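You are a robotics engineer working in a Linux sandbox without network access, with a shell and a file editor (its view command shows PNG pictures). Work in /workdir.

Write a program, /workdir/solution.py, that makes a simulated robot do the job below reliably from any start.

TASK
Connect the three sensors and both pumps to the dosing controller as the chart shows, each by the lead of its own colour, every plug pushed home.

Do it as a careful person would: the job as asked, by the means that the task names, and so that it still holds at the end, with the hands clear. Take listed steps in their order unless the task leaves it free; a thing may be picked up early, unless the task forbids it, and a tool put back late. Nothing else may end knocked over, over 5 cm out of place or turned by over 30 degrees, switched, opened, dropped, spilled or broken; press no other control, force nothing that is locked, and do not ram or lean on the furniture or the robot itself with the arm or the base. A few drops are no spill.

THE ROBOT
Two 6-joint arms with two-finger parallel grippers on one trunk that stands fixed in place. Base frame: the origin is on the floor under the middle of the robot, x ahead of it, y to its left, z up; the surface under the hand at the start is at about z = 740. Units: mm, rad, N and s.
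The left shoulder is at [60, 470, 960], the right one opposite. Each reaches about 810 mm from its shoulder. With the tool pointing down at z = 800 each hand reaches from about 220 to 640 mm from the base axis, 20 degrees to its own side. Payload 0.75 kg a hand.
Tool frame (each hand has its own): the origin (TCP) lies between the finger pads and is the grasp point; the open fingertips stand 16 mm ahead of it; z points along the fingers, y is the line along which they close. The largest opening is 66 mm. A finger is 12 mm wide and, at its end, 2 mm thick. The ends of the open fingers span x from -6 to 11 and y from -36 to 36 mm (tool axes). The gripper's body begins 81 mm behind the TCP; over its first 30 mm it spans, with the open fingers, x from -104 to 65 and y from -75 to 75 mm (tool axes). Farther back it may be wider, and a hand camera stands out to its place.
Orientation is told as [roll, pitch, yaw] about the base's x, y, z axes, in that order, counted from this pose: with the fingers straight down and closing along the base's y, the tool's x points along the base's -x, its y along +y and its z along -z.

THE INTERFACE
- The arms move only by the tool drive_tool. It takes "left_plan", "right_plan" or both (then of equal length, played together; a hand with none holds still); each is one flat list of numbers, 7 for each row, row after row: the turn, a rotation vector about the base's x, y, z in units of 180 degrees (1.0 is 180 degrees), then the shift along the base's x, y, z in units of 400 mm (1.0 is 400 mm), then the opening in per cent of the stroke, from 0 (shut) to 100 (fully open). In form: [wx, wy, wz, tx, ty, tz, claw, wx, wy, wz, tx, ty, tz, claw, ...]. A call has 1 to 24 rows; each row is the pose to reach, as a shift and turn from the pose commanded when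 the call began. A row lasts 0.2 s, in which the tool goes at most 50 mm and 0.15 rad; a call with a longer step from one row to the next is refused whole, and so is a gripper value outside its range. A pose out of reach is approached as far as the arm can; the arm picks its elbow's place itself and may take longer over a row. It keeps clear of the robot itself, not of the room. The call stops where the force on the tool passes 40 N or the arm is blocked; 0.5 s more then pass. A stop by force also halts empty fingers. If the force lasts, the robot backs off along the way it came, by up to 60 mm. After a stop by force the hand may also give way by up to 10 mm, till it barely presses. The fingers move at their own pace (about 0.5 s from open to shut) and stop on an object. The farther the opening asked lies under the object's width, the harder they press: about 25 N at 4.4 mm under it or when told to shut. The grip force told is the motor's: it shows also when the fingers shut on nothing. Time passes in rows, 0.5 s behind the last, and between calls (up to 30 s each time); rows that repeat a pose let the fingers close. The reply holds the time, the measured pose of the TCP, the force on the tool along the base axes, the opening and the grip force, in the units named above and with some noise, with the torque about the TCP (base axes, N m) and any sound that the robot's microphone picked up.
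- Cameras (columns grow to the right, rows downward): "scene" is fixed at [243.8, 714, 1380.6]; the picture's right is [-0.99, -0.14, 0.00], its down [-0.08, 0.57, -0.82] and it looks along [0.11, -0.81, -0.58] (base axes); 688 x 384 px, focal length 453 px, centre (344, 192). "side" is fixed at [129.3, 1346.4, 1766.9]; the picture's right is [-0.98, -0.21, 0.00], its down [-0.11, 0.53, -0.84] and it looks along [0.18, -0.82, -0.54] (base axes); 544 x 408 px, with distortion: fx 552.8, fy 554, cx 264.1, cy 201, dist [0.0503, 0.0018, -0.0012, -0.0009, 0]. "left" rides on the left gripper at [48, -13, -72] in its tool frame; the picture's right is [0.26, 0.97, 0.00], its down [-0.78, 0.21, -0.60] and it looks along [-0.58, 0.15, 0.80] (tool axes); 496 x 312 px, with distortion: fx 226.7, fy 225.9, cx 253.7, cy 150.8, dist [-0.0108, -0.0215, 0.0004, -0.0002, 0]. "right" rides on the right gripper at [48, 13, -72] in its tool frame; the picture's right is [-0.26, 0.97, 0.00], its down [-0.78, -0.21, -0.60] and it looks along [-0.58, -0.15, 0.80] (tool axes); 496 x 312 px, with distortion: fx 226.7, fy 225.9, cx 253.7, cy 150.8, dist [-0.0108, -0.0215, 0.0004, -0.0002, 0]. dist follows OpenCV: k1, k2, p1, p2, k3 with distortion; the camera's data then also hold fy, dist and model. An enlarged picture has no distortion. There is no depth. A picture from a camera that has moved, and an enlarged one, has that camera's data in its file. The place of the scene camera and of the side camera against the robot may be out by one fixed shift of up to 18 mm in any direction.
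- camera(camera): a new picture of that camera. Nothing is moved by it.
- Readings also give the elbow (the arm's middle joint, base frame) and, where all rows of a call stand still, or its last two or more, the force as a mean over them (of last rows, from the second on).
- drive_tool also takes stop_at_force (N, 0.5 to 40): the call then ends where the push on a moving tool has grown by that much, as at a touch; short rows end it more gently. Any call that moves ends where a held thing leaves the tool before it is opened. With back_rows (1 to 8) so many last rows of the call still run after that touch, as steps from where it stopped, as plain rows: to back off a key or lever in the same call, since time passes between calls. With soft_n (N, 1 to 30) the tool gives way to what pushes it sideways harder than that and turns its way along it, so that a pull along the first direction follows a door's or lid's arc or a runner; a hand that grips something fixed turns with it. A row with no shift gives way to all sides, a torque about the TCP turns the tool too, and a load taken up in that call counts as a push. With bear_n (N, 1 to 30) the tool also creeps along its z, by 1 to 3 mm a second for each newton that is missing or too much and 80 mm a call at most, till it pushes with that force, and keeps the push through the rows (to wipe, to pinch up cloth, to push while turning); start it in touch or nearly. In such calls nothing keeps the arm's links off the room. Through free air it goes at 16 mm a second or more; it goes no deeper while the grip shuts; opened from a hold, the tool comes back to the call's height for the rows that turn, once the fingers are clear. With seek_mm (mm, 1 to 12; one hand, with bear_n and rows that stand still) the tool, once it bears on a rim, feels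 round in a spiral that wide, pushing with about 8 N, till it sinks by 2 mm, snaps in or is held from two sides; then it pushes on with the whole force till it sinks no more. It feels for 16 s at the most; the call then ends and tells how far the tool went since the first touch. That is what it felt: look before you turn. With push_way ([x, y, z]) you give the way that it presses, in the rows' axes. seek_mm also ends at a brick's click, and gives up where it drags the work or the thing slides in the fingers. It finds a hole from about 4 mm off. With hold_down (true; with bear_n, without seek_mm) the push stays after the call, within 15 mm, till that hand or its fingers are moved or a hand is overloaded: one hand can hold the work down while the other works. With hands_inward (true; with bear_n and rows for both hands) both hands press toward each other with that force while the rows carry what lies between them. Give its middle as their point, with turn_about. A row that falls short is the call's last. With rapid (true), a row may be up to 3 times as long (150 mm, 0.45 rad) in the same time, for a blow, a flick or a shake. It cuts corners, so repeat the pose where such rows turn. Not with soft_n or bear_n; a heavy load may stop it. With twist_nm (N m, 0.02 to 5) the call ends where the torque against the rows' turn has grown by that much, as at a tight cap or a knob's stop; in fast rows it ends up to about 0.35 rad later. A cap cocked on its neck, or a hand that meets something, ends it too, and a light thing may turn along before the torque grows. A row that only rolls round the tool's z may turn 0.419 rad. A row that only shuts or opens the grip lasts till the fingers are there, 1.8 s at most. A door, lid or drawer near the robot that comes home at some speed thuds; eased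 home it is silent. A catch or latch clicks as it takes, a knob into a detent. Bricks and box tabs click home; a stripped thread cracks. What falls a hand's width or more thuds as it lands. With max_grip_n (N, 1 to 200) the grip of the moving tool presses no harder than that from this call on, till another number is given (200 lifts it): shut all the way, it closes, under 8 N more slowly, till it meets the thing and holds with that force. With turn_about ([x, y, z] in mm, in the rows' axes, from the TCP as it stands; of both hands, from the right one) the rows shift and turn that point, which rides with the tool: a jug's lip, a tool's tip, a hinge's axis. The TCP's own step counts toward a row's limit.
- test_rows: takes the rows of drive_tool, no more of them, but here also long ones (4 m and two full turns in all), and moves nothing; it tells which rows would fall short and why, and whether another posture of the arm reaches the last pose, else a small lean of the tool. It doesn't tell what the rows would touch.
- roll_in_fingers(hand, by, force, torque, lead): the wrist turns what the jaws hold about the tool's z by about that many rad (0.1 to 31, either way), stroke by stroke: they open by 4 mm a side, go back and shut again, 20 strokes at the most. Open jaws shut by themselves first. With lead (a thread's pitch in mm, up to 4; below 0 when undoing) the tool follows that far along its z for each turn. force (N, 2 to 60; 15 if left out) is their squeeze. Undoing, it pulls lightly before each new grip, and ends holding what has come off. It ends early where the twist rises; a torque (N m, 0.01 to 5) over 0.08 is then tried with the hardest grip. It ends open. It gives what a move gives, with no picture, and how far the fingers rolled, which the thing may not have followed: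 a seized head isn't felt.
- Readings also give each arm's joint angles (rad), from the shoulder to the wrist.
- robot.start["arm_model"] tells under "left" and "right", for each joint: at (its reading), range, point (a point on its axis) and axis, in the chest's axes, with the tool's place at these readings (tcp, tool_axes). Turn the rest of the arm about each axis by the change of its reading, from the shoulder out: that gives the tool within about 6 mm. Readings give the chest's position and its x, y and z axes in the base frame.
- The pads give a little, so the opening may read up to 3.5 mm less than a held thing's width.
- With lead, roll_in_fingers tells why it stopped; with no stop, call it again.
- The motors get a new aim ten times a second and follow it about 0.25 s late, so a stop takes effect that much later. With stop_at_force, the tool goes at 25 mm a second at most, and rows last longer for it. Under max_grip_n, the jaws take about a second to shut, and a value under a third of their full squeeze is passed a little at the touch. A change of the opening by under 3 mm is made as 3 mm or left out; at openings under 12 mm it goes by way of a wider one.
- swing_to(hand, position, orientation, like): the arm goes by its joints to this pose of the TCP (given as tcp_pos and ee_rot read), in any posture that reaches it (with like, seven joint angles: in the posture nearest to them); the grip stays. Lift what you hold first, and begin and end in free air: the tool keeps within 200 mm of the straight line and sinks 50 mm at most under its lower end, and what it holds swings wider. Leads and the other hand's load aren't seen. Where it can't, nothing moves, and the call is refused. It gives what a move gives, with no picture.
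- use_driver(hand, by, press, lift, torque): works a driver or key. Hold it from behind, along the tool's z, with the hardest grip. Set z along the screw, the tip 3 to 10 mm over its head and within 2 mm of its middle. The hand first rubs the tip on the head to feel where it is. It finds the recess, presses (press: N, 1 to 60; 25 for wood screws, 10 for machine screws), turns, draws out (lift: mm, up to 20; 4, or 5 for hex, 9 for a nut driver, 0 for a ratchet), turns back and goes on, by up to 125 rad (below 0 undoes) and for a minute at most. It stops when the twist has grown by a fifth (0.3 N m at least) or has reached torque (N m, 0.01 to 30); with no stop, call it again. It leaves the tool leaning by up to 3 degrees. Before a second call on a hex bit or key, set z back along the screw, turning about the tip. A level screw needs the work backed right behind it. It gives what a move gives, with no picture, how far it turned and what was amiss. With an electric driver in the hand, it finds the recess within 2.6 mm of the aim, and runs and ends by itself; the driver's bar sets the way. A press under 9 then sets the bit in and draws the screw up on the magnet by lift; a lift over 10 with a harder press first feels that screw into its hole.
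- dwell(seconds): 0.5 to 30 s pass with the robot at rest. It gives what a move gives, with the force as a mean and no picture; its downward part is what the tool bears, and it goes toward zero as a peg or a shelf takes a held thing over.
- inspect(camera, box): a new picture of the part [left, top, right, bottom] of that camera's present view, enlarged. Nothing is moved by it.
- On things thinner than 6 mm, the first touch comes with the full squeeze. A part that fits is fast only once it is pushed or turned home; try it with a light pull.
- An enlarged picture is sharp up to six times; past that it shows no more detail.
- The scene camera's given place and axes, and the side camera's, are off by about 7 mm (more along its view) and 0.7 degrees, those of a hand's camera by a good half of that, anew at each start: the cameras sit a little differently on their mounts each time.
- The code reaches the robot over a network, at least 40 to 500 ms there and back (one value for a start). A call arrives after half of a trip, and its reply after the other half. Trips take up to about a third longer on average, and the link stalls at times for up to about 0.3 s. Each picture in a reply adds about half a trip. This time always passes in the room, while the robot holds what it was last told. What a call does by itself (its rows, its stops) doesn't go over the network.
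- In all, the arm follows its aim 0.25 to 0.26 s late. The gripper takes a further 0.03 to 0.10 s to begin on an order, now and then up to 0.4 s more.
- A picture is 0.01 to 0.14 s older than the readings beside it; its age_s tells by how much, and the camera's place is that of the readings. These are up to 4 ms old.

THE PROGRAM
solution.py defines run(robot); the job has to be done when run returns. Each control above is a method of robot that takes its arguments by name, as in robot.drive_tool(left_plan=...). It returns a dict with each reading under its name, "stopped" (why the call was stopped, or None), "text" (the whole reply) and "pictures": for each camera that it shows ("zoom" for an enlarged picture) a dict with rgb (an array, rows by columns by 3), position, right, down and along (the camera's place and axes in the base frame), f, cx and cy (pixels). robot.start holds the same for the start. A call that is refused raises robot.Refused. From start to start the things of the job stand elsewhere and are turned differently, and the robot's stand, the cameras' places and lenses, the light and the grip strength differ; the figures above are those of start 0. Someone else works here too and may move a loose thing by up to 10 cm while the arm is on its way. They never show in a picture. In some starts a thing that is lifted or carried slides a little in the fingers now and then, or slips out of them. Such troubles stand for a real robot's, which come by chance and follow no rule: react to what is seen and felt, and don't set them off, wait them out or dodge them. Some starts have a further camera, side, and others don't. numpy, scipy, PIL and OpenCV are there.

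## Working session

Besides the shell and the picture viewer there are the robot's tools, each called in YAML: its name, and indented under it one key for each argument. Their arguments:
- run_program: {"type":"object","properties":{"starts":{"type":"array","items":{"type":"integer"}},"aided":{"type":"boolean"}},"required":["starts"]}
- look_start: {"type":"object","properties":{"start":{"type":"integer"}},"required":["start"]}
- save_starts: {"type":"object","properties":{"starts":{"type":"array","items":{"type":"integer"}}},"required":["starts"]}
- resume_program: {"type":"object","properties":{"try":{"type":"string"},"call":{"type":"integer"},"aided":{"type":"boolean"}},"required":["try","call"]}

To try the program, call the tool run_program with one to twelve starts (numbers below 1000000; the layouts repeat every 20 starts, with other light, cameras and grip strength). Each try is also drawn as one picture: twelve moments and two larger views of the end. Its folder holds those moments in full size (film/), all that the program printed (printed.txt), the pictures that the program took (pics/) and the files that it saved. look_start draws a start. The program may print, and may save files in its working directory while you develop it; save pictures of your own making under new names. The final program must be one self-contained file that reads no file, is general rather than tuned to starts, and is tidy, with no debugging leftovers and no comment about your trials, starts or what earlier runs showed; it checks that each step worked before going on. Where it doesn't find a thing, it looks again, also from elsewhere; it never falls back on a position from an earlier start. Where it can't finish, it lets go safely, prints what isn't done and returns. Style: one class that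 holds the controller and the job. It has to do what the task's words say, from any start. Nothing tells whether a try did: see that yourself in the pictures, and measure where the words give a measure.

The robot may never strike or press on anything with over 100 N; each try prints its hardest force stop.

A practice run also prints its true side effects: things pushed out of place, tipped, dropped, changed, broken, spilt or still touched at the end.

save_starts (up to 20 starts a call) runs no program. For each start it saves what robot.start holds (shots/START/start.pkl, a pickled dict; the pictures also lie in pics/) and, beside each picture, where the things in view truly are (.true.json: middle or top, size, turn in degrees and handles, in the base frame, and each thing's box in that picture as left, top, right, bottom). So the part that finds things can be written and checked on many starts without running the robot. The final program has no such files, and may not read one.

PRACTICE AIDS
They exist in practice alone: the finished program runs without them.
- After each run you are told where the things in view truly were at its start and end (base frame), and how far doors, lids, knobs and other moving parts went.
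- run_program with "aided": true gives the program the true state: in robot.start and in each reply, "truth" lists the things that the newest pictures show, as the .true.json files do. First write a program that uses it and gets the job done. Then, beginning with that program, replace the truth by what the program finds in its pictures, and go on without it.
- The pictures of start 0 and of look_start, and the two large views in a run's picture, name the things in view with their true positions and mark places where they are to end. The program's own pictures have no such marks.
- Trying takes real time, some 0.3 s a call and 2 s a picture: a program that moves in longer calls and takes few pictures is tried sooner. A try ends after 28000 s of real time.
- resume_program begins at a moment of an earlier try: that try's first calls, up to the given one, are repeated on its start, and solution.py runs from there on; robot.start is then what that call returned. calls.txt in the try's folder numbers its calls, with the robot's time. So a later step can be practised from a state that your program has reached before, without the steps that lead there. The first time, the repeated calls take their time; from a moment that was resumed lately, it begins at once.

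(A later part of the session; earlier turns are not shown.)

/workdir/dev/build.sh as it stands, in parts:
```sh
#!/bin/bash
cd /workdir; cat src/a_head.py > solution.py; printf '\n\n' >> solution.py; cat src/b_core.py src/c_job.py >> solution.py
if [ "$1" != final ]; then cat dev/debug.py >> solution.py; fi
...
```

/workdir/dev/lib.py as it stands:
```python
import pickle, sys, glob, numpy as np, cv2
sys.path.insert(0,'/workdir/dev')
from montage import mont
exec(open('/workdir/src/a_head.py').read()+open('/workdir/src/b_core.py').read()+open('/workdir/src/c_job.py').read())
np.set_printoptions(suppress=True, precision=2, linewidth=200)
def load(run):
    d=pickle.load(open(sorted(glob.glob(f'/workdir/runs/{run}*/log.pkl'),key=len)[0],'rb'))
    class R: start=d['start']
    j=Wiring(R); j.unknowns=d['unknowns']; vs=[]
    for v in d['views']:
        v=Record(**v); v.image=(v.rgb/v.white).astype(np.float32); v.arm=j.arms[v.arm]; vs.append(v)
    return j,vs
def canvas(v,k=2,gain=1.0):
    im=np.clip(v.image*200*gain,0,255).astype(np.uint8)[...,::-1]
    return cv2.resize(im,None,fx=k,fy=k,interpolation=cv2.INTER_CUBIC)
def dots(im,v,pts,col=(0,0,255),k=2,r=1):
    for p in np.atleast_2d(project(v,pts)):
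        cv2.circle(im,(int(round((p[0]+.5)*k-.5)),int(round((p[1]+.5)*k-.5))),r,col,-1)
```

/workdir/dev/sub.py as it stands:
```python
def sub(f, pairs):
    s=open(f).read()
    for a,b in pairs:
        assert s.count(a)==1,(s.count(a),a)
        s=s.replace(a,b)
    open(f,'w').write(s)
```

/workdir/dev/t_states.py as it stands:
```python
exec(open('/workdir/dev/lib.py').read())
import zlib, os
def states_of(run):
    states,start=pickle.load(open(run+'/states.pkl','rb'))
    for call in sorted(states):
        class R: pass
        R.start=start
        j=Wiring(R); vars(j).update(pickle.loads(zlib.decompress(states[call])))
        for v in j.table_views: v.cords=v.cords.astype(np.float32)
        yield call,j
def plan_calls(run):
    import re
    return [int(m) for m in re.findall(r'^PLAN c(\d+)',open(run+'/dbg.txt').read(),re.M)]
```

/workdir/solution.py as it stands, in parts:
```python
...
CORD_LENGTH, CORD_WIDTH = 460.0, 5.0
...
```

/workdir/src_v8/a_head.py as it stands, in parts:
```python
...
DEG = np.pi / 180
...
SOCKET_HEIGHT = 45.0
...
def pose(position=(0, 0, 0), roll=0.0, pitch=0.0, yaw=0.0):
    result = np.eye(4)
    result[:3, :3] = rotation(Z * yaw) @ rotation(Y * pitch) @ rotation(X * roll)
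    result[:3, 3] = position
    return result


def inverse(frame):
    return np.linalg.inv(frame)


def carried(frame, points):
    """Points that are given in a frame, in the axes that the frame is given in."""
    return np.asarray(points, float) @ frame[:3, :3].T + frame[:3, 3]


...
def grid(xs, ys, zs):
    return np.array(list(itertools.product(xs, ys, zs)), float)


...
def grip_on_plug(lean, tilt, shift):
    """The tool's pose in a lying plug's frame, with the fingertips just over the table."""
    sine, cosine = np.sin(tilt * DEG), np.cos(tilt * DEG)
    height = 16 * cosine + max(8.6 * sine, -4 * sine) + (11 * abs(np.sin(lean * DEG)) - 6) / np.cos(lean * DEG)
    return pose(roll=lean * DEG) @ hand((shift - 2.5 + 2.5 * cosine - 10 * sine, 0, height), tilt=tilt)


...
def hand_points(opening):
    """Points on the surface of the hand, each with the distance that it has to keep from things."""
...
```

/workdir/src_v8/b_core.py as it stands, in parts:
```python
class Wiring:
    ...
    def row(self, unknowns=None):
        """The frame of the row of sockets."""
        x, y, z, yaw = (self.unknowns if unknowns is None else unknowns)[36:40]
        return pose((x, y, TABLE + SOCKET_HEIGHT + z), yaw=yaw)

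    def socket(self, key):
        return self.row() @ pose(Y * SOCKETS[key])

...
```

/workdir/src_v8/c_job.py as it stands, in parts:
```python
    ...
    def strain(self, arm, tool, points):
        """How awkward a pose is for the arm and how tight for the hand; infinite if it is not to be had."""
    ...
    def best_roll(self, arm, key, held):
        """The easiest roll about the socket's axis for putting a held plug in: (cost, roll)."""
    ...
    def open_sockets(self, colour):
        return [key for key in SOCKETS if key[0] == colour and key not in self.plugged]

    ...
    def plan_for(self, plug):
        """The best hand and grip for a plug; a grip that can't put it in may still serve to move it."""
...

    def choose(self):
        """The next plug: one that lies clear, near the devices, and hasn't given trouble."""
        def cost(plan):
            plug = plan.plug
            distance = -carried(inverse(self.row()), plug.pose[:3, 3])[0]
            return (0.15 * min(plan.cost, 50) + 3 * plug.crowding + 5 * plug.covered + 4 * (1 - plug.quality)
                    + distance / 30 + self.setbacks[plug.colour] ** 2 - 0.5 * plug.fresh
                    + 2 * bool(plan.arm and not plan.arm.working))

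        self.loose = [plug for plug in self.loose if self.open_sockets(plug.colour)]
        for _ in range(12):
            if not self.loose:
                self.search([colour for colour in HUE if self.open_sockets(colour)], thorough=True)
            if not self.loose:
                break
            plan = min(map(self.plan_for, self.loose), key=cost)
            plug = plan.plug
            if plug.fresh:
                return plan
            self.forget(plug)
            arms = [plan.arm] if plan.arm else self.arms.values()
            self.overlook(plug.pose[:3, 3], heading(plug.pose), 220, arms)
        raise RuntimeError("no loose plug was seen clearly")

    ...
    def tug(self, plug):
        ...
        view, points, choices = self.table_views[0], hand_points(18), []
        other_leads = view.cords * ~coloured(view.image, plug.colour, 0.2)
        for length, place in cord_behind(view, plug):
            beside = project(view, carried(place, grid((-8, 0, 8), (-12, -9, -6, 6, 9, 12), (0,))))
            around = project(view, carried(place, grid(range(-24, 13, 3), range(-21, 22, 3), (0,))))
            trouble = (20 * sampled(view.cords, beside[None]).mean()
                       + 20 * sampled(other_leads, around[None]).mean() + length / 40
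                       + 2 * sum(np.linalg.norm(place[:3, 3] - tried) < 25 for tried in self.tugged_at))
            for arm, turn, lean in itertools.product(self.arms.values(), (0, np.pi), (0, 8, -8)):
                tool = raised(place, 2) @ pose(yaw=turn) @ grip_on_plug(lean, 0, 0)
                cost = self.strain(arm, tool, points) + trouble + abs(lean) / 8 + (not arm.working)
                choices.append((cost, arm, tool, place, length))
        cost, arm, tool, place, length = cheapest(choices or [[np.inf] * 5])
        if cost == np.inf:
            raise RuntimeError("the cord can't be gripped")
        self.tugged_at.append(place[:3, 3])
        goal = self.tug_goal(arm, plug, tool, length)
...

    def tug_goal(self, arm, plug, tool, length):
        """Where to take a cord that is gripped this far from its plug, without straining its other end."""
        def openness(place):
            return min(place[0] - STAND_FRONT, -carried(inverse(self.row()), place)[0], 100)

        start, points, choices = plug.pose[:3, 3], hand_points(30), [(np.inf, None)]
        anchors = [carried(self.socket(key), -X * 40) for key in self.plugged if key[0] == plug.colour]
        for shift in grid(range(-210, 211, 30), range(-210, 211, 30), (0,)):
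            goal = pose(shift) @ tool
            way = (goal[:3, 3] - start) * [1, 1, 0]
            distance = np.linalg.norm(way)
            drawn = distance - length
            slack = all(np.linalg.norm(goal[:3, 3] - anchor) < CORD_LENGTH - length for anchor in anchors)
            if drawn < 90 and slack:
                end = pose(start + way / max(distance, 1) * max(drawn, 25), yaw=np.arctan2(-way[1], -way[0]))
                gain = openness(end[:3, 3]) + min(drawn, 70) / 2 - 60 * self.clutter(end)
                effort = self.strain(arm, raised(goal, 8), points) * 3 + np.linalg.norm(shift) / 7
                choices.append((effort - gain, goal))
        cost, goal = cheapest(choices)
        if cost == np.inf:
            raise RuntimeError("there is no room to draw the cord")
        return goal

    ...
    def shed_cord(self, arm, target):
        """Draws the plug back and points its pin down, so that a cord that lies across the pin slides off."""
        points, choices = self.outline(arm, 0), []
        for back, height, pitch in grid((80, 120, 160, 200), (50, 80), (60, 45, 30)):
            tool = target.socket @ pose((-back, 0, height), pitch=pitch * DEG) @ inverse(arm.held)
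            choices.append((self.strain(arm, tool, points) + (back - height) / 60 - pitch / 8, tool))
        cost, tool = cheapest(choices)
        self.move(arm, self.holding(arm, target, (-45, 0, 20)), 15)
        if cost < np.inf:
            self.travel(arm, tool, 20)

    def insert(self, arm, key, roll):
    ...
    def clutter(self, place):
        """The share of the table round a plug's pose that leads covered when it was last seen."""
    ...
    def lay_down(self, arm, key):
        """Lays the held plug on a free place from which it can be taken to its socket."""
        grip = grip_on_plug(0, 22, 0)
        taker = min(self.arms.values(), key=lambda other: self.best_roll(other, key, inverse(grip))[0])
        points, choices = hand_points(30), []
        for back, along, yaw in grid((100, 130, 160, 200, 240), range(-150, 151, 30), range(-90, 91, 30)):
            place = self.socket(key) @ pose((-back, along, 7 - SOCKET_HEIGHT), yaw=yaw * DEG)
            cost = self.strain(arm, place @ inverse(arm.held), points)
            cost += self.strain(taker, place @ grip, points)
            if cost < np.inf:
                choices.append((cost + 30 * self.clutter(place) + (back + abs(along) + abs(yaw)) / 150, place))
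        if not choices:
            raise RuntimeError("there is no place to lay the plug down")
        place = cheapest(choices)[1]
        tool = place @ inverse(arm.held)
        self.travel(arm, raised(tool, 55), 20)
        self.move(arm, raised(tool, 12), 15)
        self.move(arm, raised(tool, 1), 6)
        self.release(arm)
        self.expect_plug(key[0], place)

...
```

```bash
cd /workdir && cat > dev/t51.py <<'E'
exec(open('/workdir/dev/t_states.py').read())
run=sys.argv[1]; calls=plan_calls(run)
def hem(j,plan):
    places=[carried(inverse(j.socket(plan.key)),o.pose[:3,3]) for o in j.loose if o is not plan.plug]
    return sum(np.clip((100+x)/30,0,1)*np.clip((75-abs(y))/30,0,1) for x,y,_ in places)
last=0
for call,j in states_of(run):
    if any(a.held is not None for a in j.arms.values()): continue
    print('c',call,'plugged',[k[0][:2]+k[1][0] for k in j.plugged])
    rows=[]
    for p in j.loose:
        if not j.open_sockets(p.colour): continue
        plan=j.plan_for(p); d=-carried(inverse(j.row()),p.pose[:3,3])[0]
        c=(0.15*min(plan.cost,50)+3*p.crowding+5*p.covered+4*(1-p.quality)+d/30+j.setbacks[p.colour]**2-0.5*p.fresh+2*bool(plan.arm and not plan.arm.working))
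        rows.append((c,f"{plan.key[0][:2]}{plan.key[1][0]} d{d:.0f} pc{plan.cost:.1f} {plan.arm and plan.arm.name[0]} c={c:.1f} hem{hem(j,plan):.1f}"))
    print('    ',' | '.join(r[1] for r in sorted(rows)[:6]))
E
python3 dev/t51.py runs/053_start70119; python3 dev/t51.py runs/053_start5019 | head -12
```

```text
c 33 plugged []
     rec d72 pc2.9 r c=2.3 hem0.2 | puc d77 pc5.3 r c=3.0 hem1.9 | red d30 pc8.8 r c=3.2 hem0.0 | grd d56 pc4.0 l c=4.0 hem0.0 | grc d97 pc3.0 l c=6.2 hem3.7 | yed d141 pc1.3 l c=7.1 hem0.0
c 63 plugged ['rec']
     puc d78 pc5.4 r c=3.6 hem1.0 | red d32 pc8.6 r c=3.7 hem0.0 | grd d57 pc3.9 l c=4.5 hem0.0 | grc d98 pc3.0 l c=6.7 hem2.7 | yed d142 pc1.3 l c=7.2 hem0.0 | pud d34 pc19.0 l c=7.6 hem0.0
c 95 plugged ['rec', 'red']
     puc d70 pc7.2 l c=5.4 hem0.0 | grc d98 pc3.0 l c=6.7 hem2.0 | pud d31 pc22.3 l c=6.9 hem0.0 | yed d140 pc1.3 l c=7.0 hem0.0 | yec d175 pc1.4 l c=9.0 hem2.2 | bld d210 pc1.5 l c=9.9 hem0.0
c 130 plugged ['rec', 'red', 'grd']
     puc d71 pc7.9 l c=3.6 hem0.0 | yed d140 pc0.8 l c=4.8 hem0.0 | grc d94 pc2.5 l c=5.5 hem2.0 | yec d174 pc0.9 l c=6.5 hem2.0 | bld d210 pc1.0 l c=7.8 hem0.0 | pud d31 pcinf None c=8.6 hem0.0
c 164 plugged ['rec', 'red', 'grd', 'puc']
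     yed d140 pc0.8 l c=4.8 hem0.0 | grc d92 pc2.5 l c=5.5 hem1.0 | yec d174 pc0.9 l c=6.2 hem1.0 | bld d210 pc1.0 l c=7.8 hem0.0 | pud d31 pcinf None c=8.5 hem0.0 | blc d256 pc1.0 l c=9.3 hem1.1
c 197 plugged ['rec', 'red', 'grd', 'puc', 'yed']
     grc d92 pc2.5 l c=5.5 hem1.0 | bld d211 pc1.0 l c=7.4 hem0.0 | pud d31 pcinf None c=8.5 hem0.0 | blc d251 pc1.2 l c=8.7 hem1.1 | yec d177 pc0.9 l c=12.0 hem1.0
c 232 plugged ['rec', 'red', 'grd', 'puc', 'yed', 'grc']
     bld d211 pc1.0 l c=7.2 hem0.0 | blc d250 pc1.2 l c=8.5 hem0.9 | pud d31 pcinf None c=8.5 hem0.0 | yec d177 pc0.9 l c=12.0 hem1.0
c 264 plugged ['rec', 'red', 'grd', 'puc', 'yed', 'grc', 'bld']
     blc d251 pc1.1 l c=8.5 hem0.9 | pud d31 pcinf None c=8.5 hem0.0 | yec d177 pc0.9 l c=12.0 hem1.0
c 298 plugged ['rec', 'red', 'grd', 'puc', 'yed', 'grc', 'bld', 'blc']
     pud d33 pc18.9 l c=11.0 hem0.0 | yec d177 pc0.9 l c=12.0 hem1.0
c 31 plugged []
     pud d35 pc10.8 r c=3.2 hem0.0 | rec d75 pc2.7 r c=3.3 hem0.1 | puc d75 pc5.2 r c=3.5 hem1.8 | grd d55 pc4.6 l c=4.0 hem0.0 | grc d95 pc1.7 l c=5.8 hem3.7 | yed d144 pc1.3 l c=7.0 hem0.0
c 71 plugged ['pud']
     rec d76 pc2.4 r c=3.3 hem0.1 | puc d76 pc5.2 r c=4.1 hem1.8 | grd d55 pc4.4 l c=4.5 hem0.0 | grc d95 pc1.7 l c=6.3 hem2.6 | yed d145 pc1.3 l c=7.0 hem0.0 | yec d180 pc1.4 l c=8.2 hem1.2
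c 101 plugged ['pud', 'red']
     rec d77 pc2.9 r c=3.2 hem0.0 | puc d74 pc5.4 l c=5.7 hem0.8 | grd d50 pc6.8 l c=5.7 hem0.0 | grc d96 pc1.7 l c=6.3 hem1.6 | bld d214 pc1.6 l c=9.4 hem0.0 | blc d254 pc1.5 l c=10.7 hem1.8
c 132 plugged ['pud', 'red', 'rec']
     puc d74 pc5.5 l c=5.6 hem0.0 | grd d50 pc6.8 l c=5.7 hem0.1 | grc d90 pc2.9 l c=6.0 hem0.9 | bld d214 pc1.6 l c=9.4 hem0.0 | blc d255 pc1.5 l c=10.7 hem1.9 | yed d175 pc1.3 l c=14.6 hem0.0
c 167 plugged ['pud', 'red', 'rec', 'puc']
     grd d52 pc5.1 l c=2.8 hem0.0 | yed d141 pc0.8 l c=4.8 hem0.0 | grc d93 pc2.4 l c=5.4 hem0.0 | yec d175 pc0.9 l c=6.7 hem0.1 | blc d255 pc1.0 l c=8.6 hem1.2 | bld d204 pc4.5 l c=9.5 hem0.0
c 201 plugged ['pud', 'red', 'rec', 'puc', 'grd']
     yed d141 pc0.8 l c=4.8 hem0.0 | grc d92 pc2.4 l c=4.9 hem0.0 | yec d175 pc0.9 l c=6.7 hem0.0 | bld d209 pc0.9 l c=7.1 hem0.0 | blc d249 pc1.2 l c=8.5 hem0.3
```

```bash
cd /workdir && cat > dev/t52.py <<'E'
exec(open('/workdir/dev/t_states.py').read())
for run in ('runs/053_start70119','runs/037_start100','runs/037_start104'):
  call,j=next(states_of(run)); print(run, j.row()[:3,3])
  grip=grip_on_plug(0,22,0); points=hand_points(30)
  for key in [('red','device'),('purple','device'),('red','controller'),('blue','device'),('yellow','device'),('green','device')]:
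    taker=min(j.arms.values(),key=lambda o:j.best_roll(o,key,inverse(grip))[0])
    for arm in j.arms.values():
        if arm is taker: continue
        out=[]
        for tilt in (-12,2,22,32):
            held=inverse(grip_on_plug(0,tilt,0)); n1=n2=n3=0
            for back,along,yaw in grid((100,130,160,200,240),range(-270,271,30),range(-90,91,30)):
                place=j.socket(key)@pose((-back,along,7-SOCKET_HEIGHT),yaw=yaw*DEG)
                a=j.strain(arm,place@inverse(held),points)<np.inf
                b=a and j.strain(taker,place@grip,points)<np.inf
                n1+=a and abs(along)<=150; n2+=b and abs(along)<=150; n3+=b
            out.append((tilt,int(n1),int(n2),int(n3)))
        print('  ',key,arm.name,out)
E
python3 dev/t52.py
```

```text
runs/053_start70119 [528.97  53.75 785.6 ]
   ('red', 'device') left [(-12, 0, 0, 42), (2, 0, 0, 47), (22, 9, 9, 64), (32, 12, 12, 56)]
   ('purple', 'device') left [(-12, 30, 29, 82), (2, 33, 29, 86), (22, 66, 52, 101), (32, 62, 47, 82)]
   ('red', 'controller') left [(-12, 123, 77, 80), (2, 150, 85, 88), (22, 176, 96, 99), (32, 145, 79, 82)]
   ('blue', 'device') right [(-12, 0, 0, 1), (2, 0, 0, 0), (22, 0, 0, 9), (32, 0, 0, 22)]
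   ('yellow', 'device') right [(-12, 0, 0, 16), (2, 0, 0, 18), (22, 0, 0, 40), (32, 2, 2, 50)]
   ('green', 'device') right [(-12, 1, 1, 51), (2, 0, 0, 56), (22, 12, 12, 69), (32, 23, 23, 74)]
runs/037_start100 [528.66  10.71 785.71]
   ('red', 'device') left [(-12, 0, 0, 17), (2, 0, 0, 18), (22, 0, 0, 41), (32, 3, 3, 51)]
   ('purple', 'device') left [(-12, 9, 9, 68), (2, 6, 6, 76), (22, 33, 30, 90), (32, 43, 39, 84)]
   ('red', 'controller') left [(-12, 80, 65, 83), (2, 104, 71, 89), (22, 127, 82, 100), (32, 119, 80, 96)]
   ('blue', 'device') right [(-12, 0, 0, 9), (2, 0, 0, 7), (22, 0, 0, 30), (32, 0, 0, 34)]
   ('yellow', 'device') right [(-12, 0, 0, 39), (2, 0, 0, 46), (22, 6, 6, 60), (32, 11, 11, 53)]
   ('green', 'device') right [(-12, 9, 9, 72), (2, 11, 11, 80), (22, 37, 33, 91), (32, 39, 35, 71)]
runs/037_start104 [483.99   9.66 786.5 ]
   ('red', 'device') left [(-12, 0, 0, 17), (2, 0, 0, 22), (22, 0, 0, 44), (32, 3, 3, 46)]
   ('purple', 'device') left [(-12, 13, 9, 61), (2, 13, 7, 72), (22, 31, 30, 86), (32, 37, 36, 69)]
   ('red', 'controller') left [(-12, 96, 57, 77), (2, 115, 69, 90), (22, 114, 85, 107), (32, 92, 71, 85)]
   ('blue', 'device') right [(-12, 0, 0, 11), (2, 0, 0, 10), (22, 0, 0, 34), (32, 0, 0, 34)]
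   ('yellow', 'device') right [(-12, 0, 0, 40), (2, 0, 0, 48), (22, 8, 8, 66), (32, 13, 13, 53)]
   ('green', 'device') right [(-12, 18, 12, 65), (2, 11, 11, 75), (22, 38, 36, 93), (32, 38, 36, 68)]
```

```bash
cd /workdir && cp -r src src_v8_keep 2>/dev/null; python3 - <<'E'
exec(open('dev/sub.py').read())
sub('src/c_job.py',[
('''    def choose(self):
        """The next plug: one that lies clear, near the devices, and hasn't given trouble."""
''','''    def hemmed_in(self, plan):
        """How many other loose plugs would lie under or beside the plug and its cord, once it is plugged."""
        places = [carried(inverse(self.socket(plan.key)), other.pose[:3, 3])
                  for other in self.loose if other is not plan.plug]
        return sum(np.interp(x, (-100, -70), (0, 1)) * np.interp(abs(y), (45, 75), (1, 0)) for x, y, _ in places)

    def choose(self):
        """The next plug: one that lies clear, near the devices, shuts none in, and hasn't given trouble."""
'''),
('''                    + distance / 30 + self.setbacks[plug.colour] ** 2 - 0.5 * plug.fresh
                    + 2 * bool(plan.arm and not plan.arm.working))
''','''                    + distance / 30 + 4 * self.hemmed_in(plan) + self.setbacks[plug.colour] ** 2
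                    - 0.5 * plug.fresh + 2 * bool(plan.arm and not plan.arm.working))
'''),
('(0, np.pi), (0, 8, -8)):','(0, np.pi), range(-16, 17, 8)):'),
('''        anchors = [carried(self.socket(key), -X * 40) for key in self.plugged if key[0] == plug.colour]
''',''),
('''            slack = all(np.linalg.norm(goal[:3, 3] - anchor) < CORD_LENGTH - length for anchor in anchors)
            if drawn < 90 and slack:
''','''            if drawn < 90 and self.stays_slack(plug.colour, goal, length):
'''),
('''    def tug_goal(self, arm, plug, tool, length):
''','''    def stays_slack(self, colour, place, length):
        """Whether a lead that is held this far from its loose end can go to a place without straining."""
        return all(np.linalg.norm(place[:3, 3] - carried(self.socket(key), -X * 40)) < CORD_LENGTH - length
                   for key in self.plugged if key[0] == colour)

    def tug_goal(self, arm, plug, tool, length):
'''),
('''range(-150, 151, 30), range(-90, 91, 30)):''','''range(-270, 271, 30), range(-90, 91, 30)):'''),
('''            if cost < np.inf:
                choices.append((cost + 30 * self.clutter(place) + (back + abs(along) + abs(yaw)) / 150, place))
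''','''            if cost < np.inf and self.stays_slack(key[0], place, 30):
                cost += 30 * self.clutter(place) + (back + abs(yaw)) / 150 + (along / 150) ** 2
                choices.append((cost, place))
'''),
])
E
awk 'length>112' src/*.py; dev/build.sh dev && tail -3 solution.py
```

```text
        return sum(np.interp(x, (-100, -70), (0, 1)) * np.interp(abs(y), (45, 75), (1, 0)) for x, y, _ in places)
    try: job.run()
    except Exception: dbg(traceback.format_exc()); raise
    finally: vars(job).pop("prepare", 0); save(job)
```

```bash
cd /workdir && python3 - <<'E'
exec(open('dev/sub.py').read())
sub('src/c_job.py',[
('''        return sum(np.interp(x, (-100, -70), (0, 1)) * np.interp(abs(y), (45, 75), (1, 0)) for x, y, _ in places)
''','''        return sum(np.interp(-x, (70, 100), (1, 0)) * np.interp(abs(y), (45, 75), (1, 0))
                   for x, y, _ in places)
''')])
E
awk 'length>112' src/*.py; dev/build.sh dev
```

```text
(no output)
```

run_program:
  starts: [6019,6039,6059,6079,6017,6013,6010,6003,6006,6002,6008,6016]

```text
start 6019: the program ran to its end; ended at 924 s after 560 calls; force stops 1, the hardest at 40 N; side effects: none; picture: runs/054_start6019/film.png
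truly, at the start (base frame, mm): blue lead middle [303.0, 308.0, 743.0]; blue plug middle [282.0, 170.0, 747.0], turned -117.0 degrees; blue plug middle [322.0, 170.0, 747.0], turned -88.0 degrees; yellow lead middle [405.0, 217.0, 743.0]; yellow plug middle [355.0, 96.0, 747.0], turned -82.0 degrees; yellow plug middle [389.0, 76.0, 747.0], turned 74.0 degrees; green lead middle [458.0, 312.0, 743.0]; green plug middle [438.0, 174.0, 747.0], turned -102.0 degrees; green plug middle [478.0, 174.0, 747.0], turned -83.0 degrees; purple lead middle [416.0, -8.0, 743.0]; purple plug middle [459.0, 96.0, 747.0], turned 25.0 degrees; purple plug middle [499.0, 98.0, 747.0], turned 17.0 degrees; red lead middle [497.0, -107.0, 743.0]; red plug middle [460.0, 25.0, 747.0], turned 168.0 degrees; red plug middle [500.0, 31.0, 747.0], turned -134.0 degrees
truly, at the end (base frame, mm): blue lead middle [393.0, 264.0, 762.0]; blue plug middle [518.0, 150.0, 785.0], turned 52.0 degrees; blue plug middle [518.0, 375.0, 785.0], turned -88.0 degrees; yellow lead middle [399.0, 206.0, 765.0]; yellow plug middle [518.0, 105.0, 785.0], turned -22.0 degrees; yellow plug middle [518.0, 312.0, 785.0], turned 52.0 degrees; green lead middle [390.0, 158.0, 759.0]; green plug middle [518.0, 60.0, 785.0], turned 91.0 degrees; green plug middle [518.0, 249.0, 785.0], turned 113.0 degrees; purple lead middle [418.0, -91.0, 759.0]; purple plug middle [515.0, 0.0, 785.0], turned -92.0 degrees; purple plug middle [515.0, -160.0, 784.0], turned -13.0 degrees; red lead middle [474.0, -172.0, 763.0]; red plug middle [516.0, -50.0, 785.0], turned 90.0 degrees; red plug middle [516.0, -255.0, 785.0], turned -128.0 degrees
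tug: the cord can't be gripped
tug: the cord can't be gripped
tug: the cord can't be gripped
tug: the cord can't be gripped
tug: the cord can't be gripped
tug: the cord can't be gripped
tug: the cord can't be gripped
tug: the cord can't be gripped
tug: the cord can't be gripped
tug: the cord can't be gripped
tug: the cord can't be gripped
tug: the cord can't be gripped
tug: the cord can't be gripped
tug: the cord can't be gripped
tug: the cord can't be gripped
tug: the cord can't be gripped
tug: the cord can't be gripped
tug: the cord can't be gripped
tug: the cord can't be gripped
tug: the cord can't be gripped
tug: the cord can't be gripped
tug: the cord can't be gripped
all ten plugs are home

start 6039: the program ran to its end; ended at 781 s after 568 calls; force stops 1, the hardest at 40 N; side effects: none; picture: runs/054_start6039/film.png
truly, at the start (base frame, mm): blue lead middle [304.0, 308.0, 743.0]; blue plug middle [282.0, 170.0, 747.0], turned -117.0 degrees; blue plug middle [322.0, 169.0, 747.0], turned -88.0 degrees; yellow lead middle [405.0, 217.0, 743.0]; yellow plug middle [355.0, 96.0, 747.0], turned -82.0 degrees; yellow plug middle [389.0, 76.0, 747.0], turned 74.0 degrees; green lead middle [458.0, 312.0, 743.0]; green plug middle [438.0, 173.0, 747.0], turned -102.0 degrees; green plug middle [478.0, 174.0, 747.0], turned -83.0 degrees; purple lead middle [416.0, -8.0, 743.0]; purple plug middle [459.0, 96.0, 747.0], turned 25.0 degrees; purple plug middle [499.0, 98.0, 747.0], turned 17.0 degrees; red lead middle [497.0, -107.0, 743.0]; red plug middle [460.0, 25.0, 747.0], turned 168.0 degrees; red plug middle [500.0, 30.0, 747.0], turned -134.0 degrees
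truly, at the end (base frame, mm): blue lead middle [394.0, 263.0, 763.0]; blue plug middle [518.0, 150.0, 785.0], turned -18.0 degrees; blue plug middle [518.0, 375.0, 785.0], turned -76.0 degrees; yellow lead middle [401.0, 213.0, 765.0]; yellow plug middle [518.0, 105.0, 785.0], turned -74.0 degrees; yellow plug middle [518.0, 312.0, 785.0], turned -52.0 degrees; green lead middle [392.0, 158.0, 757.0]; green plug middle [518.0, 60.0, 785.0], turned 92.0 degrees; green plug middle [518.0, 249.0, 785.0], turned -120.0 degrees; purple lead middle [412.0, -71.0, 781.0]; purple plug middle [515.0, -1.0, 785.0], turned 94.0 degrees; purple plug middle [516.0, -160.0, 785.0], turned -123.0 degrees; red lead middle [421.0, -166.0, 771.0]; red plug middle [516.0, -50.0, 784.0], turned 80.0 degrees; red plug middle [516.0, -255.0, 785.0], turned 90.0 degrees
connect: the plug has turned too far in the fingers
tug: the cord can't be gripped
connect: the cord can't be gripped
tug: the cord can't be gripped
tug: the cord can't be gripped
tug: the cord can't be gripped
all ten plugs are home

start 6059: the program ran to its end; ended at 683 s after 468 calls; force stops 1, the hardest at 40 N; side effects: none; picture: runs/054_start6059/film.png
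truly, at the start (base frame, mm): blue lead middle [304.0, 308.0, 743.0]; blue plug middle [282.0, 170.0, 747.0], turned -117.0 degrees; blue plug middle [322.0, 169.0, 747.0], turned -88.0 degrees; yellow lead middle [405.0, 217.0, 743.0]; yellow plug middle [355.0, 96.0, 747.0], turned -82.0 degrees; yellow plug middle [389.0, 76.0, 747.0], turned 74.0 degrees; green lead middle [458.0, 312.0, 743.0]; green plug middle [438.0, 173.0, 747.0], turned -102.0 degrees; green plug middle [478.0, 174.0, 747.0], turned -83.0 degrees; purple lead middle [416.0, -8.0, 743.0]; purple plug middle [459.0, 96.0, 747.0], turned 25.0 degrees; purple plug middle [499.0, 98.0, 747.0], turned 17.0 degrees; red lead middle [497.0, -107.0, 743.0]; red plug middle [460.0, 25.0, 747.0], turned 168.0 degrees; red plug middle [500.0, 30.0, 747.0], turned -134.0 degrees
truly, at the end (base frame, mm): blue lead middle [394.0, 262.0, 762.0]; blue plug middle [518.0, 150.0, 785.0], turned -96.0 degrees; blue plug middle [518.0, 375.0, 785.0], turned -102.0 degrees; yellow lead middle [403.0, 211.0, 763.0]; yellow plug middle [518.0, 105.0, 785.0], turned -90.0 degrees; yellow plug middle [518.0, 312.0, 785.0], turned 95.0 degrees; green lead middle [395.0, 123.0, 762.0]; green plug middle [518.0, 60.0, 785.0], turned 91.0 degrees; green plug middle [518.0, 249.0, 785.0], turned 119.0 degrees; purple lead middle [422.0, -93.0, 761.0]; purple plug middle [516.0, 0.0, 785.0], turned -91.0 degrees; purple plug middle [515.0, -160.0, 786.0], turned 178.0 degrees; red lead middle [470.0, -170.0, 764.0]; red plug middle [516.0, -49.0, 785.0], turned 92.0 degrees; red plug middle [515.0, -255.0, 786.0], turned -150.0 degrees
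all ten plugs are home

start 6079: the program ran to its end; ended at 633 s after 471 calls; force stops 2, the hardest at 40 N; side effects: none; picture: runs/054_start6079/film.png
truly, at the start (base frame, mm): blue lead middle [303.0, 308.0, 743.0]; blue plug middle [282.0, 170.0, 747.0], turned -117.0 degrees; blue plug middle [322.0, 170.0, 747.0], turned -88.0 degrees; yellow lead middle [405.0, 217.0, 743.0]; yellow plug middle [355.0, 96.0, 747.0], turned -82.0 degrees; yellow plug middle [389.0, 76.0, 747.0], turned 74.0 degrees; green lead middle [458.0, 312.0, 743.0]; green plug middle [438.0, 174.0, 747.0], turned -102.0 degrees; green plug middle [478.0, 174.0, 747.0], turned -83.0 degrees; purple lead middle [416.0, -8.0, 743.0]; purple plug middle [459.0, 96.0, 747.0], turned 25.0 degrees; purple plug middle [499.0, 98.0, 747.0], turned 17.0 degrees; red lead middle [497.0, -107.0, 743.0]; red plug middle [460.0, 25.0, 747.0], turned 168.0 degrees; red plug middle [500.0, 31.0, 747.0], turned -134.0 degrees
truly, at the end (base frame, mm): blue lead middle [393.0, 264.0, 761.0]; blue plug middle [518.0, 150.0, 785.0], turned -90.0 degrees; blue plug middle [518.0, 375.0, 785.0], turned -90.0 degrees; yellow lead middle [410.0, 233.0, 764.0]; yellow plug middle [518.0, 105.0, 785.0], turned -70.0 degrees; yellow plug middle [518.0, 312.0, 785.0], turned -80.0 degrees; green lead middle [417.0, 208.0, 768.0]; green plug middle [518.0, 60.0, 785.0], turned 94.0 degrees; green plug middle [518.0, 249.0, 785.0], turned -121.0 degrees; purple lead middle [418.0, -90.0, 760.0]; purple plug middle [516.0, 0.0, 785.0], turned -90.0 degrees; purple plug middle [516.0, -159.0, 785.0], turned -74.0 degrees; red lead middle [469.0, -171.0, 762.0]; red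 plug middle [516.0, -50.0, 785.0], turned 97.0 degrees; red plug middle [516.0, -255.0, 785.0], turned -103.0 degrees
all ten plugs are home

start 6017: the program ran to its end; ended at 692 s after 476 calls; force stops 3, the hardest at 40 N; side effects: none; picture: runs/054_start6017/film.png
truly, at the start (base frame, mm): blue lead middle [236.0, 158.0, 743.0]; blue plug middle [204.0, 23.0, 747.0], turned -122.0 degrees; blue plug middle [244.0, 19.0, 747.0], turned -93.0 degrees; yellow lead middle [401.0, 144.0, 744.0]; yellow plug middle [295.0, 49.0, 747.0], turned 99.0 degrees; yellow plug middle [329.0, 29.0, 747.0], turned -166.0 degrees; green lead middle [423.0, 183.0, 744.0]; green plug middle [400.0, 44.0, 747.0], turned -87.0 degrees; green plug middle [442.0, 45.0, 747.0], turned 123.0 degrees; purple lead middle [359.0, -301.0, 743.0]; purple plug middle [296.0, -179.0, 747.0], turned -14.0 degrees; purple plug middle [334.0, -166.0, 747.0], turned -5.0 degrees; red lead middle [460.0, -173.0, 780.0]; red plug middle [393.0, -74.0, 747.0], turned 17.0 degrees; red plug middle [426.0, -52.0, 747.0], turned 63.0 degrees
truly, at the end (base frame, mm): blue lead middle [344.0, 213.0, 762.0]; blue plug middle [468.0, 100.0, 785.0], turned -82.0 degrees; blue plug middle [468.0, 325.0, 785.0], turned -89.0 degrees; yellow lead middle [442.0, 173.0, 763.0]; yellow plug middle [468.0, 55.0, 785.0], turned 90.0 degrees; yellow plug middle [468.0, 262.0, 785.0], turned 19.0 degrees; green lead middle [441.0, 144.0, 767.0]; green plug middle [468.0, 10.0, 785.0], turned -90.0 degrees; green plug middle [468.0, 199.0, 785.0], turned -90.0 degrees; purple lead middle [337.0, -134.0, 761.0]; purple plug middle [466.0, -50.0, 785.0], turned 94.0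 degrees; purple plug middle [466.0, -210.0, 785.0], turned -173.0 degrees; red lead middle [433.0, -234.0, 773.0]; red plug middle [466.0, -100.0, 785.0], turned -88.0 degrees; red plug middle [466.0, -305.0, 785.0], turned 1.0 degrees
all ten plugs are home

start 6013: the program ran to its end; ended at 633 s after 430 calls; force stops 0; side effects: none; picture: runs/054_start6013/film.png
truly, at the start (base frame, mm): blue lead middle [217.0, 21.0, 744.0]; blue plug middle [185.0, -118.0, 747.0], turned 48.0 degrees; blue plug middle [225.0, -114.0, 747.0], turned -49.0 degrees; yellow lead middle [249.0, 47.0, 743.0]; yellow plug middle [302.0, -79.0, 747.0], turned -56.0 degrees; yellow plug middle [338.0, -63.0, 747.0], turned 90.0 degrees; green lead middle [442.0, 146.0, 743.0]; green plug middle [390.0, 23.0, 747.0], turned -128.0 degrees; green plug middle [426.0, 5.0, 747.0], turned 83.0 degrees; purple lead middle [355.0, -374.0, 744.0]; purple plug middle [292.0, -253.0, 747.0], turned -69.0 degrees; purple plug middle [328.0, -238.0, 747.0], turned 154.0 degrees; red lead middle [363.0, -259.0, 744.0]; red plug middle [398.0, -125.0, 747.0], turned -4.0 degrees; red plug middle [435.0, -142.0, 747.0], turned -108.0 degrees
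truly, at the end (base frame, mm): blue lead middle [356.0, 102.0, 759.0]; blue plug middle [468.0, 0.0, 785.0], turned 90.0 degrees; blue plug middle [468.0, 225.0, 785.0], turned 96.0 degrees; yellow lead middle [407.0, 97.0, 773.0]; yellow plug middle [468.0, -45.0, 785.0], turned -91.0 degrees; yellow plug middle [468.0, 162.0, 785.0], turned 91.0 degrees; green lead middle [346.0, 29.0, 760.0]; green plug middle [468.0, -90.0, 785.0], turned 90.0 degrees; green plug middle [468.0, 99.0, 785.0], turned -92.0 degrees; purple lead middle [337.0, -236.0, 761.0]; purple plug middle [466.0, -150.0, 786.0], turned -163.0 degrees; purple plug middle [466.0, -310.0, 785.0], turned -96.0 degrees; red lead middle [344.0, -313.0, 760.0]; red plug middle [466.0, -200.0, 785.0], turned -166.0 degrees; red plug middle [466.0, -405.0, 785.0], turned -92.0 degrees
all ten plugs are home

start 6010: the program ran to its end; ended at 533 s after 378 calls; force stops 0; side effects: none; picture: runs/054_start6010/film.png
truly, at the start (base frame, mm): blue lead middle [303.0, 260.0, 743.0]; blue plug middle [246.0, 132.0, 747.0], turned 100.0 degrees; blue plug middle [279.0, 123.0, 747.0], turned -104.0 degrees; yellow lead middle [318.0, 164.0, 744.0]; yellow plug middle [321.0, 22.0, 747.0], turned 134.0 degrees; yellow plug middle [361.0, 36.0, 747.0], turned -50.0 degrees; green lead middle [490.0, 244.0, 743.0]; green plug middle [434.0, 124.0, 747.0], turned -123.0 degrees; green plug middle [468.0, 104.0, 747.0], turned 84.0 degrees; purple lead middle [270.0, -246.0, 743.0]; purple plug middle [325.0, -120.0, 747.0], turned -61.0 degrees; purple plug middle [359.0, -141.0, 747.0], turned -55.0 degrees; red lead middle [500.0, -148.0, 743.0]; red plug middle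 [450.0, -33.0, 747.0], turned 177.0 degrees; red plug middle [483.0, -9.0, 747.0], turned 103.0 degrees
truly, at the end (base frame, mm): blue lead middle [433.0, 225.0, 764.0]; blue plug middle [518.0, 100.0, 785.0], turned -84.0 degrees; blue plug middle [518.0, 325.0, 785.0], turned 96.0 degrees; yellow lead middle [451.0, 185.0, 765.0]; yellow plug middle [518.0, 56.0, 785.0], turned 89.0 degrees; yellow plug middle [518.0, 262.0, 785.0], turned -31.0 degrees; green lead middle [440.0, 156.0, 774.0]; green plug middle [518.0, 10.0, 785.0], turned 90.0 degrees; green plug middle [518.0, 199.0, 785.0], turned -148.0 degrees; purple lead middle [387.0, -131.0, 762.0]; purple plug middle [516.0, -50.0, 785.0], turned 93.0 degrees; purple plug middle [516.0, -210.0, 785.0], turned -108.0 degrees; red lead middle [427.0, -212.0, 768.0]; red plug middle [516.0, -100.0, 785.0], turned 89.0 degrees; red plug middle [516.0, -305.0, 785.0], turned 69.0 degrees
all ten plugs are home

start 6003: the program ran to its end; ended at 488 s after 385 calls; force stops 2, the hardest at 40 N; side effects: none; picture: runs/054_start6003/film.png
truly, at the start (base frame, mm): blue lead middle [390.0, 69.0, 748.0]; blue plug middle [295.0, -31.0, 747.0], turned 53.0 degrees; blue plug middle [328.0, -54.0, 747.0], turned 42.0 degrees; yellow lead middle [306.0, 219.0, 743.0]; yellow plug middle [335.0, 83.0, 747.0], turned -52.0 degrees; yellow plug middle [372.0, 96.0, 747.0], turned -163.0 degrees; green lead middle [454.0, 158.0, 743.0]; green plug middle [452.0, 19.0, 747.0], turned 104.0 degrees; green plug middle [492.0, 24.0, 747.0], turned -78.0 degrees; purple lead middle [321.0, -290.0, 743.0]; purple plug middle [294.0, -156.0, 747.0], turned -29.0 degrees;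 purple plug middle [334.0, -154.0, 747.0], turned -21.0 degrees; red lead middle [390.0, -191.0, 743.0]; red plug middle [426.0, -56.0, 747.0], turned 67.0 degrees; red plug middle [458.0, -80.0, 747.0], turned 24.0 degrees
truly, at the end (base frame, mm): blue lead middle [440.0, 168.0, 775.0]; blue plug middle [518.0, 50.0, 785.0], turned 89.0 degrees; blue plug middle [518.0, 275.0, 785.0], turned -89.0 degrees; yellow lead middle [391.0, 111.0, 764.0]; yellow plug middle [518.0, 5.0, 785.0], turned 89.0 degrees; yellow plug middle [518.0, 212.0, 785.0], turned -78.0 degrees; green lead middle [403.0, 95.0, 766.0]; green plug middle [517.0, -40.0, 785.0], turned 90.0 degrees; green plug middle [518.0, 149.0, 785.0], turned -96.0 degrees; purple lead middle [387.0, -181.0, 762.0]; purple plug middle [516.0, -100.0, 785.0], turned -148.0 degrees; purple plug middle [516.0, -260.0, 785.0], turned -111.0 degrees; red lead middle [394.0, -269.0, 760.0]; red plug middle [516.0, -150.0, 785.0], turned -78.0 degrees; red plug middle [516.0, -355.0, 785.0], turned -93.0 degrees
all ten plugs are home

start 6006: the program ran to its end; ended at 685 s after 414 calls; force stops 1, the hardest at 40 N; side effects: none; picture: runs/054_start6006/film.png
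truly, at the start (base frame, mm): blue lead middle [441.0, 344.0, 743.0]; blue plug middle [412.0, 207.0, 747.0], turned -120.0 degrees; blue plug middle [452.0, 205.0, 747.0], turned -82.0 degrees; yellow lead middle [289.0, 238.0, 743.0]; yellow plug middle [318.0, 101.0, 747.0], turned -55.0 degrees; yellow plug middle [356.0, 115.0, 747.0], turned -40.0 degrees; green lead middle [469.0, 188.0, 743.0]; green plug middle [450.0, 56.0, 747.0], turned -117.0 degrees; green plug middle [489.0, 47.0, 747.0], turned 23.0 degrees; purple lead middle [268.0, -187.0, 743.0]; purple plug middle [335.0, -69.0, 747.0], turned -123.0 degrees; purple plug middle [367.0, -91.0, 747.0], turned 52.0 degrees; red lead middle [313.0, -99.0, 744.0]; red plug middle [362.0, 25.0, 747.0], turned -86.0 degrees; red plug middle [401.0, 11.0, 747.0], turned 61.0 degrees
truly, at the end (base frame, mm): blue lead middle [406.0, 259.0, 763.0]; blue plug middle [518.0, 150.0, 785.0], turned 9.0 degrees; blue plug middle [518.0, 375.0, 785.0], turned -88.0 degrees; yellow lead middle [391.0, 218.0, 764.0]; yellow plug middle [518.0, 105.0, 785.0], turned -42.0 degrees; yellow plug middle [518.0, 312.0, 785.0], turned -35.0 degrees; green lead middle [424.0, 203.0, 764.0]; green plug middle [518.0, 60.0, 785.0], turned 90.0 degrees; green plug middle [518.0, 249.0, 785.0], turned 133.0 degrees; purple lead middle [387.0, -83.0, 762.0]; purple plug middle [516.0, 0.0, 785.0], turned 90.0 degrees; purple plug middle [516.0, -160.0, 785.0], turned -167.0 degrees; red lead middle [391.0, -151.0, 762.0]; red plug middle [516.0, -50.0, 785.0], turned 91.0 degrees; red plug middle [516.0, -255.0, 785.0], turned -44.0 degrees
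all ten plugs are home

start 6002: the program ran to its end; ended at 496 s after 375 calls; force stops 0; side effects: none; picture: runs/054_start6002/film.png
truly, at the start (base frame, mm): blue lead middle [314.0, 190.0, 743.0]; blue plug middle [257.0, 62.0, 747.0], turned -131.0 degrees; blue plug middle [296.0, 53.0, 747.0], turned 142.0 degrees; yellow lead middle [397.0, 246.0, 743.0]; yellow plug middle [357.0, 116.0, 747.0], turned -92.0 degrees; yellow plug middle [393.0, 104.0, 747.0], turned 88.0 degrees; green lead middle [434.0, 147.0, 743.0]; green plug middle [420.0, 6.0, 747.0], turned -141.0 degrees; green plug middle [459.0, 16.0, 747.0], turned -115.0 degrees; purple lead middle [392.0, -184.0, 743.0]; purple plug middle [302.0, -80.0, 747.0], turned 0.0 degrees; purple plug middle [335.0, -59.0, 747.0], turned 9.0 degrees; red lead middle [506.0, -173.0, 780.0]; red plug middle [444.0, -68.0, 747.0], turned 20.0 degrees; red plug middle [481.0, -51.0, 747.0], turned 23.0 degrees
truly, at the end (base frame, mm): blue lead middle [400.0, 213.0, 759.0]; blue plug middle [518.0, 100.0, 785.0], turned -10.0 degrees; blue plug middle [518.0, 325.0, 785.0], turned -13.0 degrees; yellow lead middle [396.0, 155.0, 762.0]; yellow plug middle [518.0, 55.0, 785.0], turned 89.0 degrees; yellow plug middle [518.0, 262.0, 785.0], turned -84.0 degrees; green lead middle [394.0, 116.0, 764.0]; green plug middle [518.0, 10.0, 785.0], turned 91.0 degrees; green plug middle [518.0, 199.0, 785.0], turned -57.0 degrees; purple lead middle [391.0, -129.0, 765.0]; purple plug middle [516.0, -49.0, 785.0], turned 92.0 degrees; purple plug middle [516.0, -210.0, 785.0], turned -148.0 degrees; red lead middle [449.0, -244.0, 767.0]; red plug middle [516.0, -100.0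, 785.0], turned -90.0 degrees; red plug middle [516.0, -305.0, 785.0], turned -53.0 degrees
all ten plugs are home

start 6008: the program ran to its end; ended at 506 s after 389 calls; force stops 0; side effects: none; picture: runs/054_start6008/film.png
truly, at the start (base frame, mm): blue lead middle [308.0, 136.0, 743.0]; blue plug middle [300.0, 0.0, 747.0], turned 151.0 degrees; blue plug middle [340.0, -2.0, 747.0], turned 141.0 degrees; yellow lead middle [452.0, 219.0, 745.0]; yellow plug middle [346.0, 131.0, 747.0], turned -108.0 degrees; yellow plug middle [377.0, 99.0, 747.0], turned -123.0 degrees; green lead middle [469.0, 186.0, 743.0]; green plug middle [435.0, 46.0, 747.0], turned 13.0 degrees; green plug middle [473.0, 51.0, 747.0], turned -18.0 degrees; purple lead middle [279.0, -216.0, 743.0]; purple plug middle [319.0, -85.0, 747.0], turned -58.0 degrees; purple plug middle [355.0, -102.0, 747.0], turned -49.0 degrees; red lead middle [484.0, -205.0, 743.0]; red plug middle [445.0, -79.0, 747.0], turned 119.0 degrees; red plug middle [483.0, -66.0, 747.0], turned 96.0 degrees
truly, at the end (base frame, mm): blue lead middle [397.0, 208.0, 759.0]; blue plug middle [518.0, 100.0, 785.0], turned -29.0 degrees; blue plug middle [518.0, 325.0, 785.0], turned 125.0 degrees; yellow lead middle [462.0, 196.0, 763.0]; yellow plug middle [518.0, 55.0, 785.0], turned 87.0 degrees; yellow plug middle [518.0, 262.0, 785.0], turned 89.0 degrees; green lead middle [457.0, 160.0, 760.0]; green plug middle [518.0, 10.0, 785.0], turned 90.0 degrees; green plug middle [518.0, 199.0, 785.0], turned 84.0 degrees; purple lead middle [387.0, -131.0, 762.0]; purple plug middle [516.0, -50.0, 785.0], turned 90.0 degrees; purple plug middle [516.0, -210.0, 785.0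], turned 155.0 degrees; red lead middle [461.0, -226.0, 765.0]; red plug middle [516.0, -100.0, 785.0], turned -161.0 degrees; red plug middle [516.0, -305.0, 785.0], turned -90.0 degrees
all ten plugs are home

start 6016: the program ran to its end; ended at 501 s after 402 calls; force stops 0; side effects: none; picture: runs/054_start6016/film.png
truly, at the start (base frame, mm): blue lead middle [294.0, 245.0, 743.0]; blue plug middle [204.0, 138.0, 747.0], turned -148.0 degrees; blue plug middle [238.0, 117.0, 747.0], turned -119.0 degrees; yellow lead middle [369.0, 136.0, 743.0]; yellow plug middle [356.0, -2.0, 747.0], turned 101.0 degrees; yellow plug middle [396.0, 1.0, 747.0], turned 92.0 degrees; green lead middle [411.0, 275.0, 743.0]; green plug middle [383.0, 144.0, 747.0], turned 82.0 degrees; green plug middle [422.0, 133.0, 747.0], turned 93.0 degrees; purple lead middle [235.0, -115.0, 743.0]; purple plug middle [256.0, 21.0, 747.0], turned -50.0 degrees; purple plug middle [294.0, 9.0, 747.0], turned -41.0 degrees; red lead middle [367.0, -286.0, 743.0]; red plug middle [407.0, -155.0, 747.0], turned -118.0 degrees; red plug middle [443.0, -172.0, 747.0], turned -125.0 degrees
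truly, at the end (base frame, mm): blue lead middle [345.0, 211.0, 763.0]; blue plug middle [468.0, 100.0, 785.0], turned -22.0 degrees; blue plug middle [468.0, 325.0, 785.0], turned -90.0 degrees; yellow lead middle [356.0, 192.0, 758.0]; yellow plug middle [468.0, 55.0, 785.0], turned 89.0 degrees; yellow plug middle [468.0, 262.0, 785.0], turned 97.0 degrees; green lead middle [340.0, 99.0, 759.0]; green plug middle [468.0, 10.0, 785.0], turned 92.0 degrees; green plug middle [468.0, 199.0, 785.0], turned 19.0 degrees; purple lead middle [337.0, -132.0, 762.0]; purple plug middle [466.0, -50.0, 785.0], turned 93.0 degrees; purple plug middle [466.0, -210.0, 785.0], turned 63.0 degrees; red lead middle [342.0, -208.0, 760.0]; red plug middle [466.0, -100.0, 785.0], turned -140.0 degrees; red plug middle [466.0, -305.0, 785.0], turned -71.0 degrees
all ten plugs are home
```

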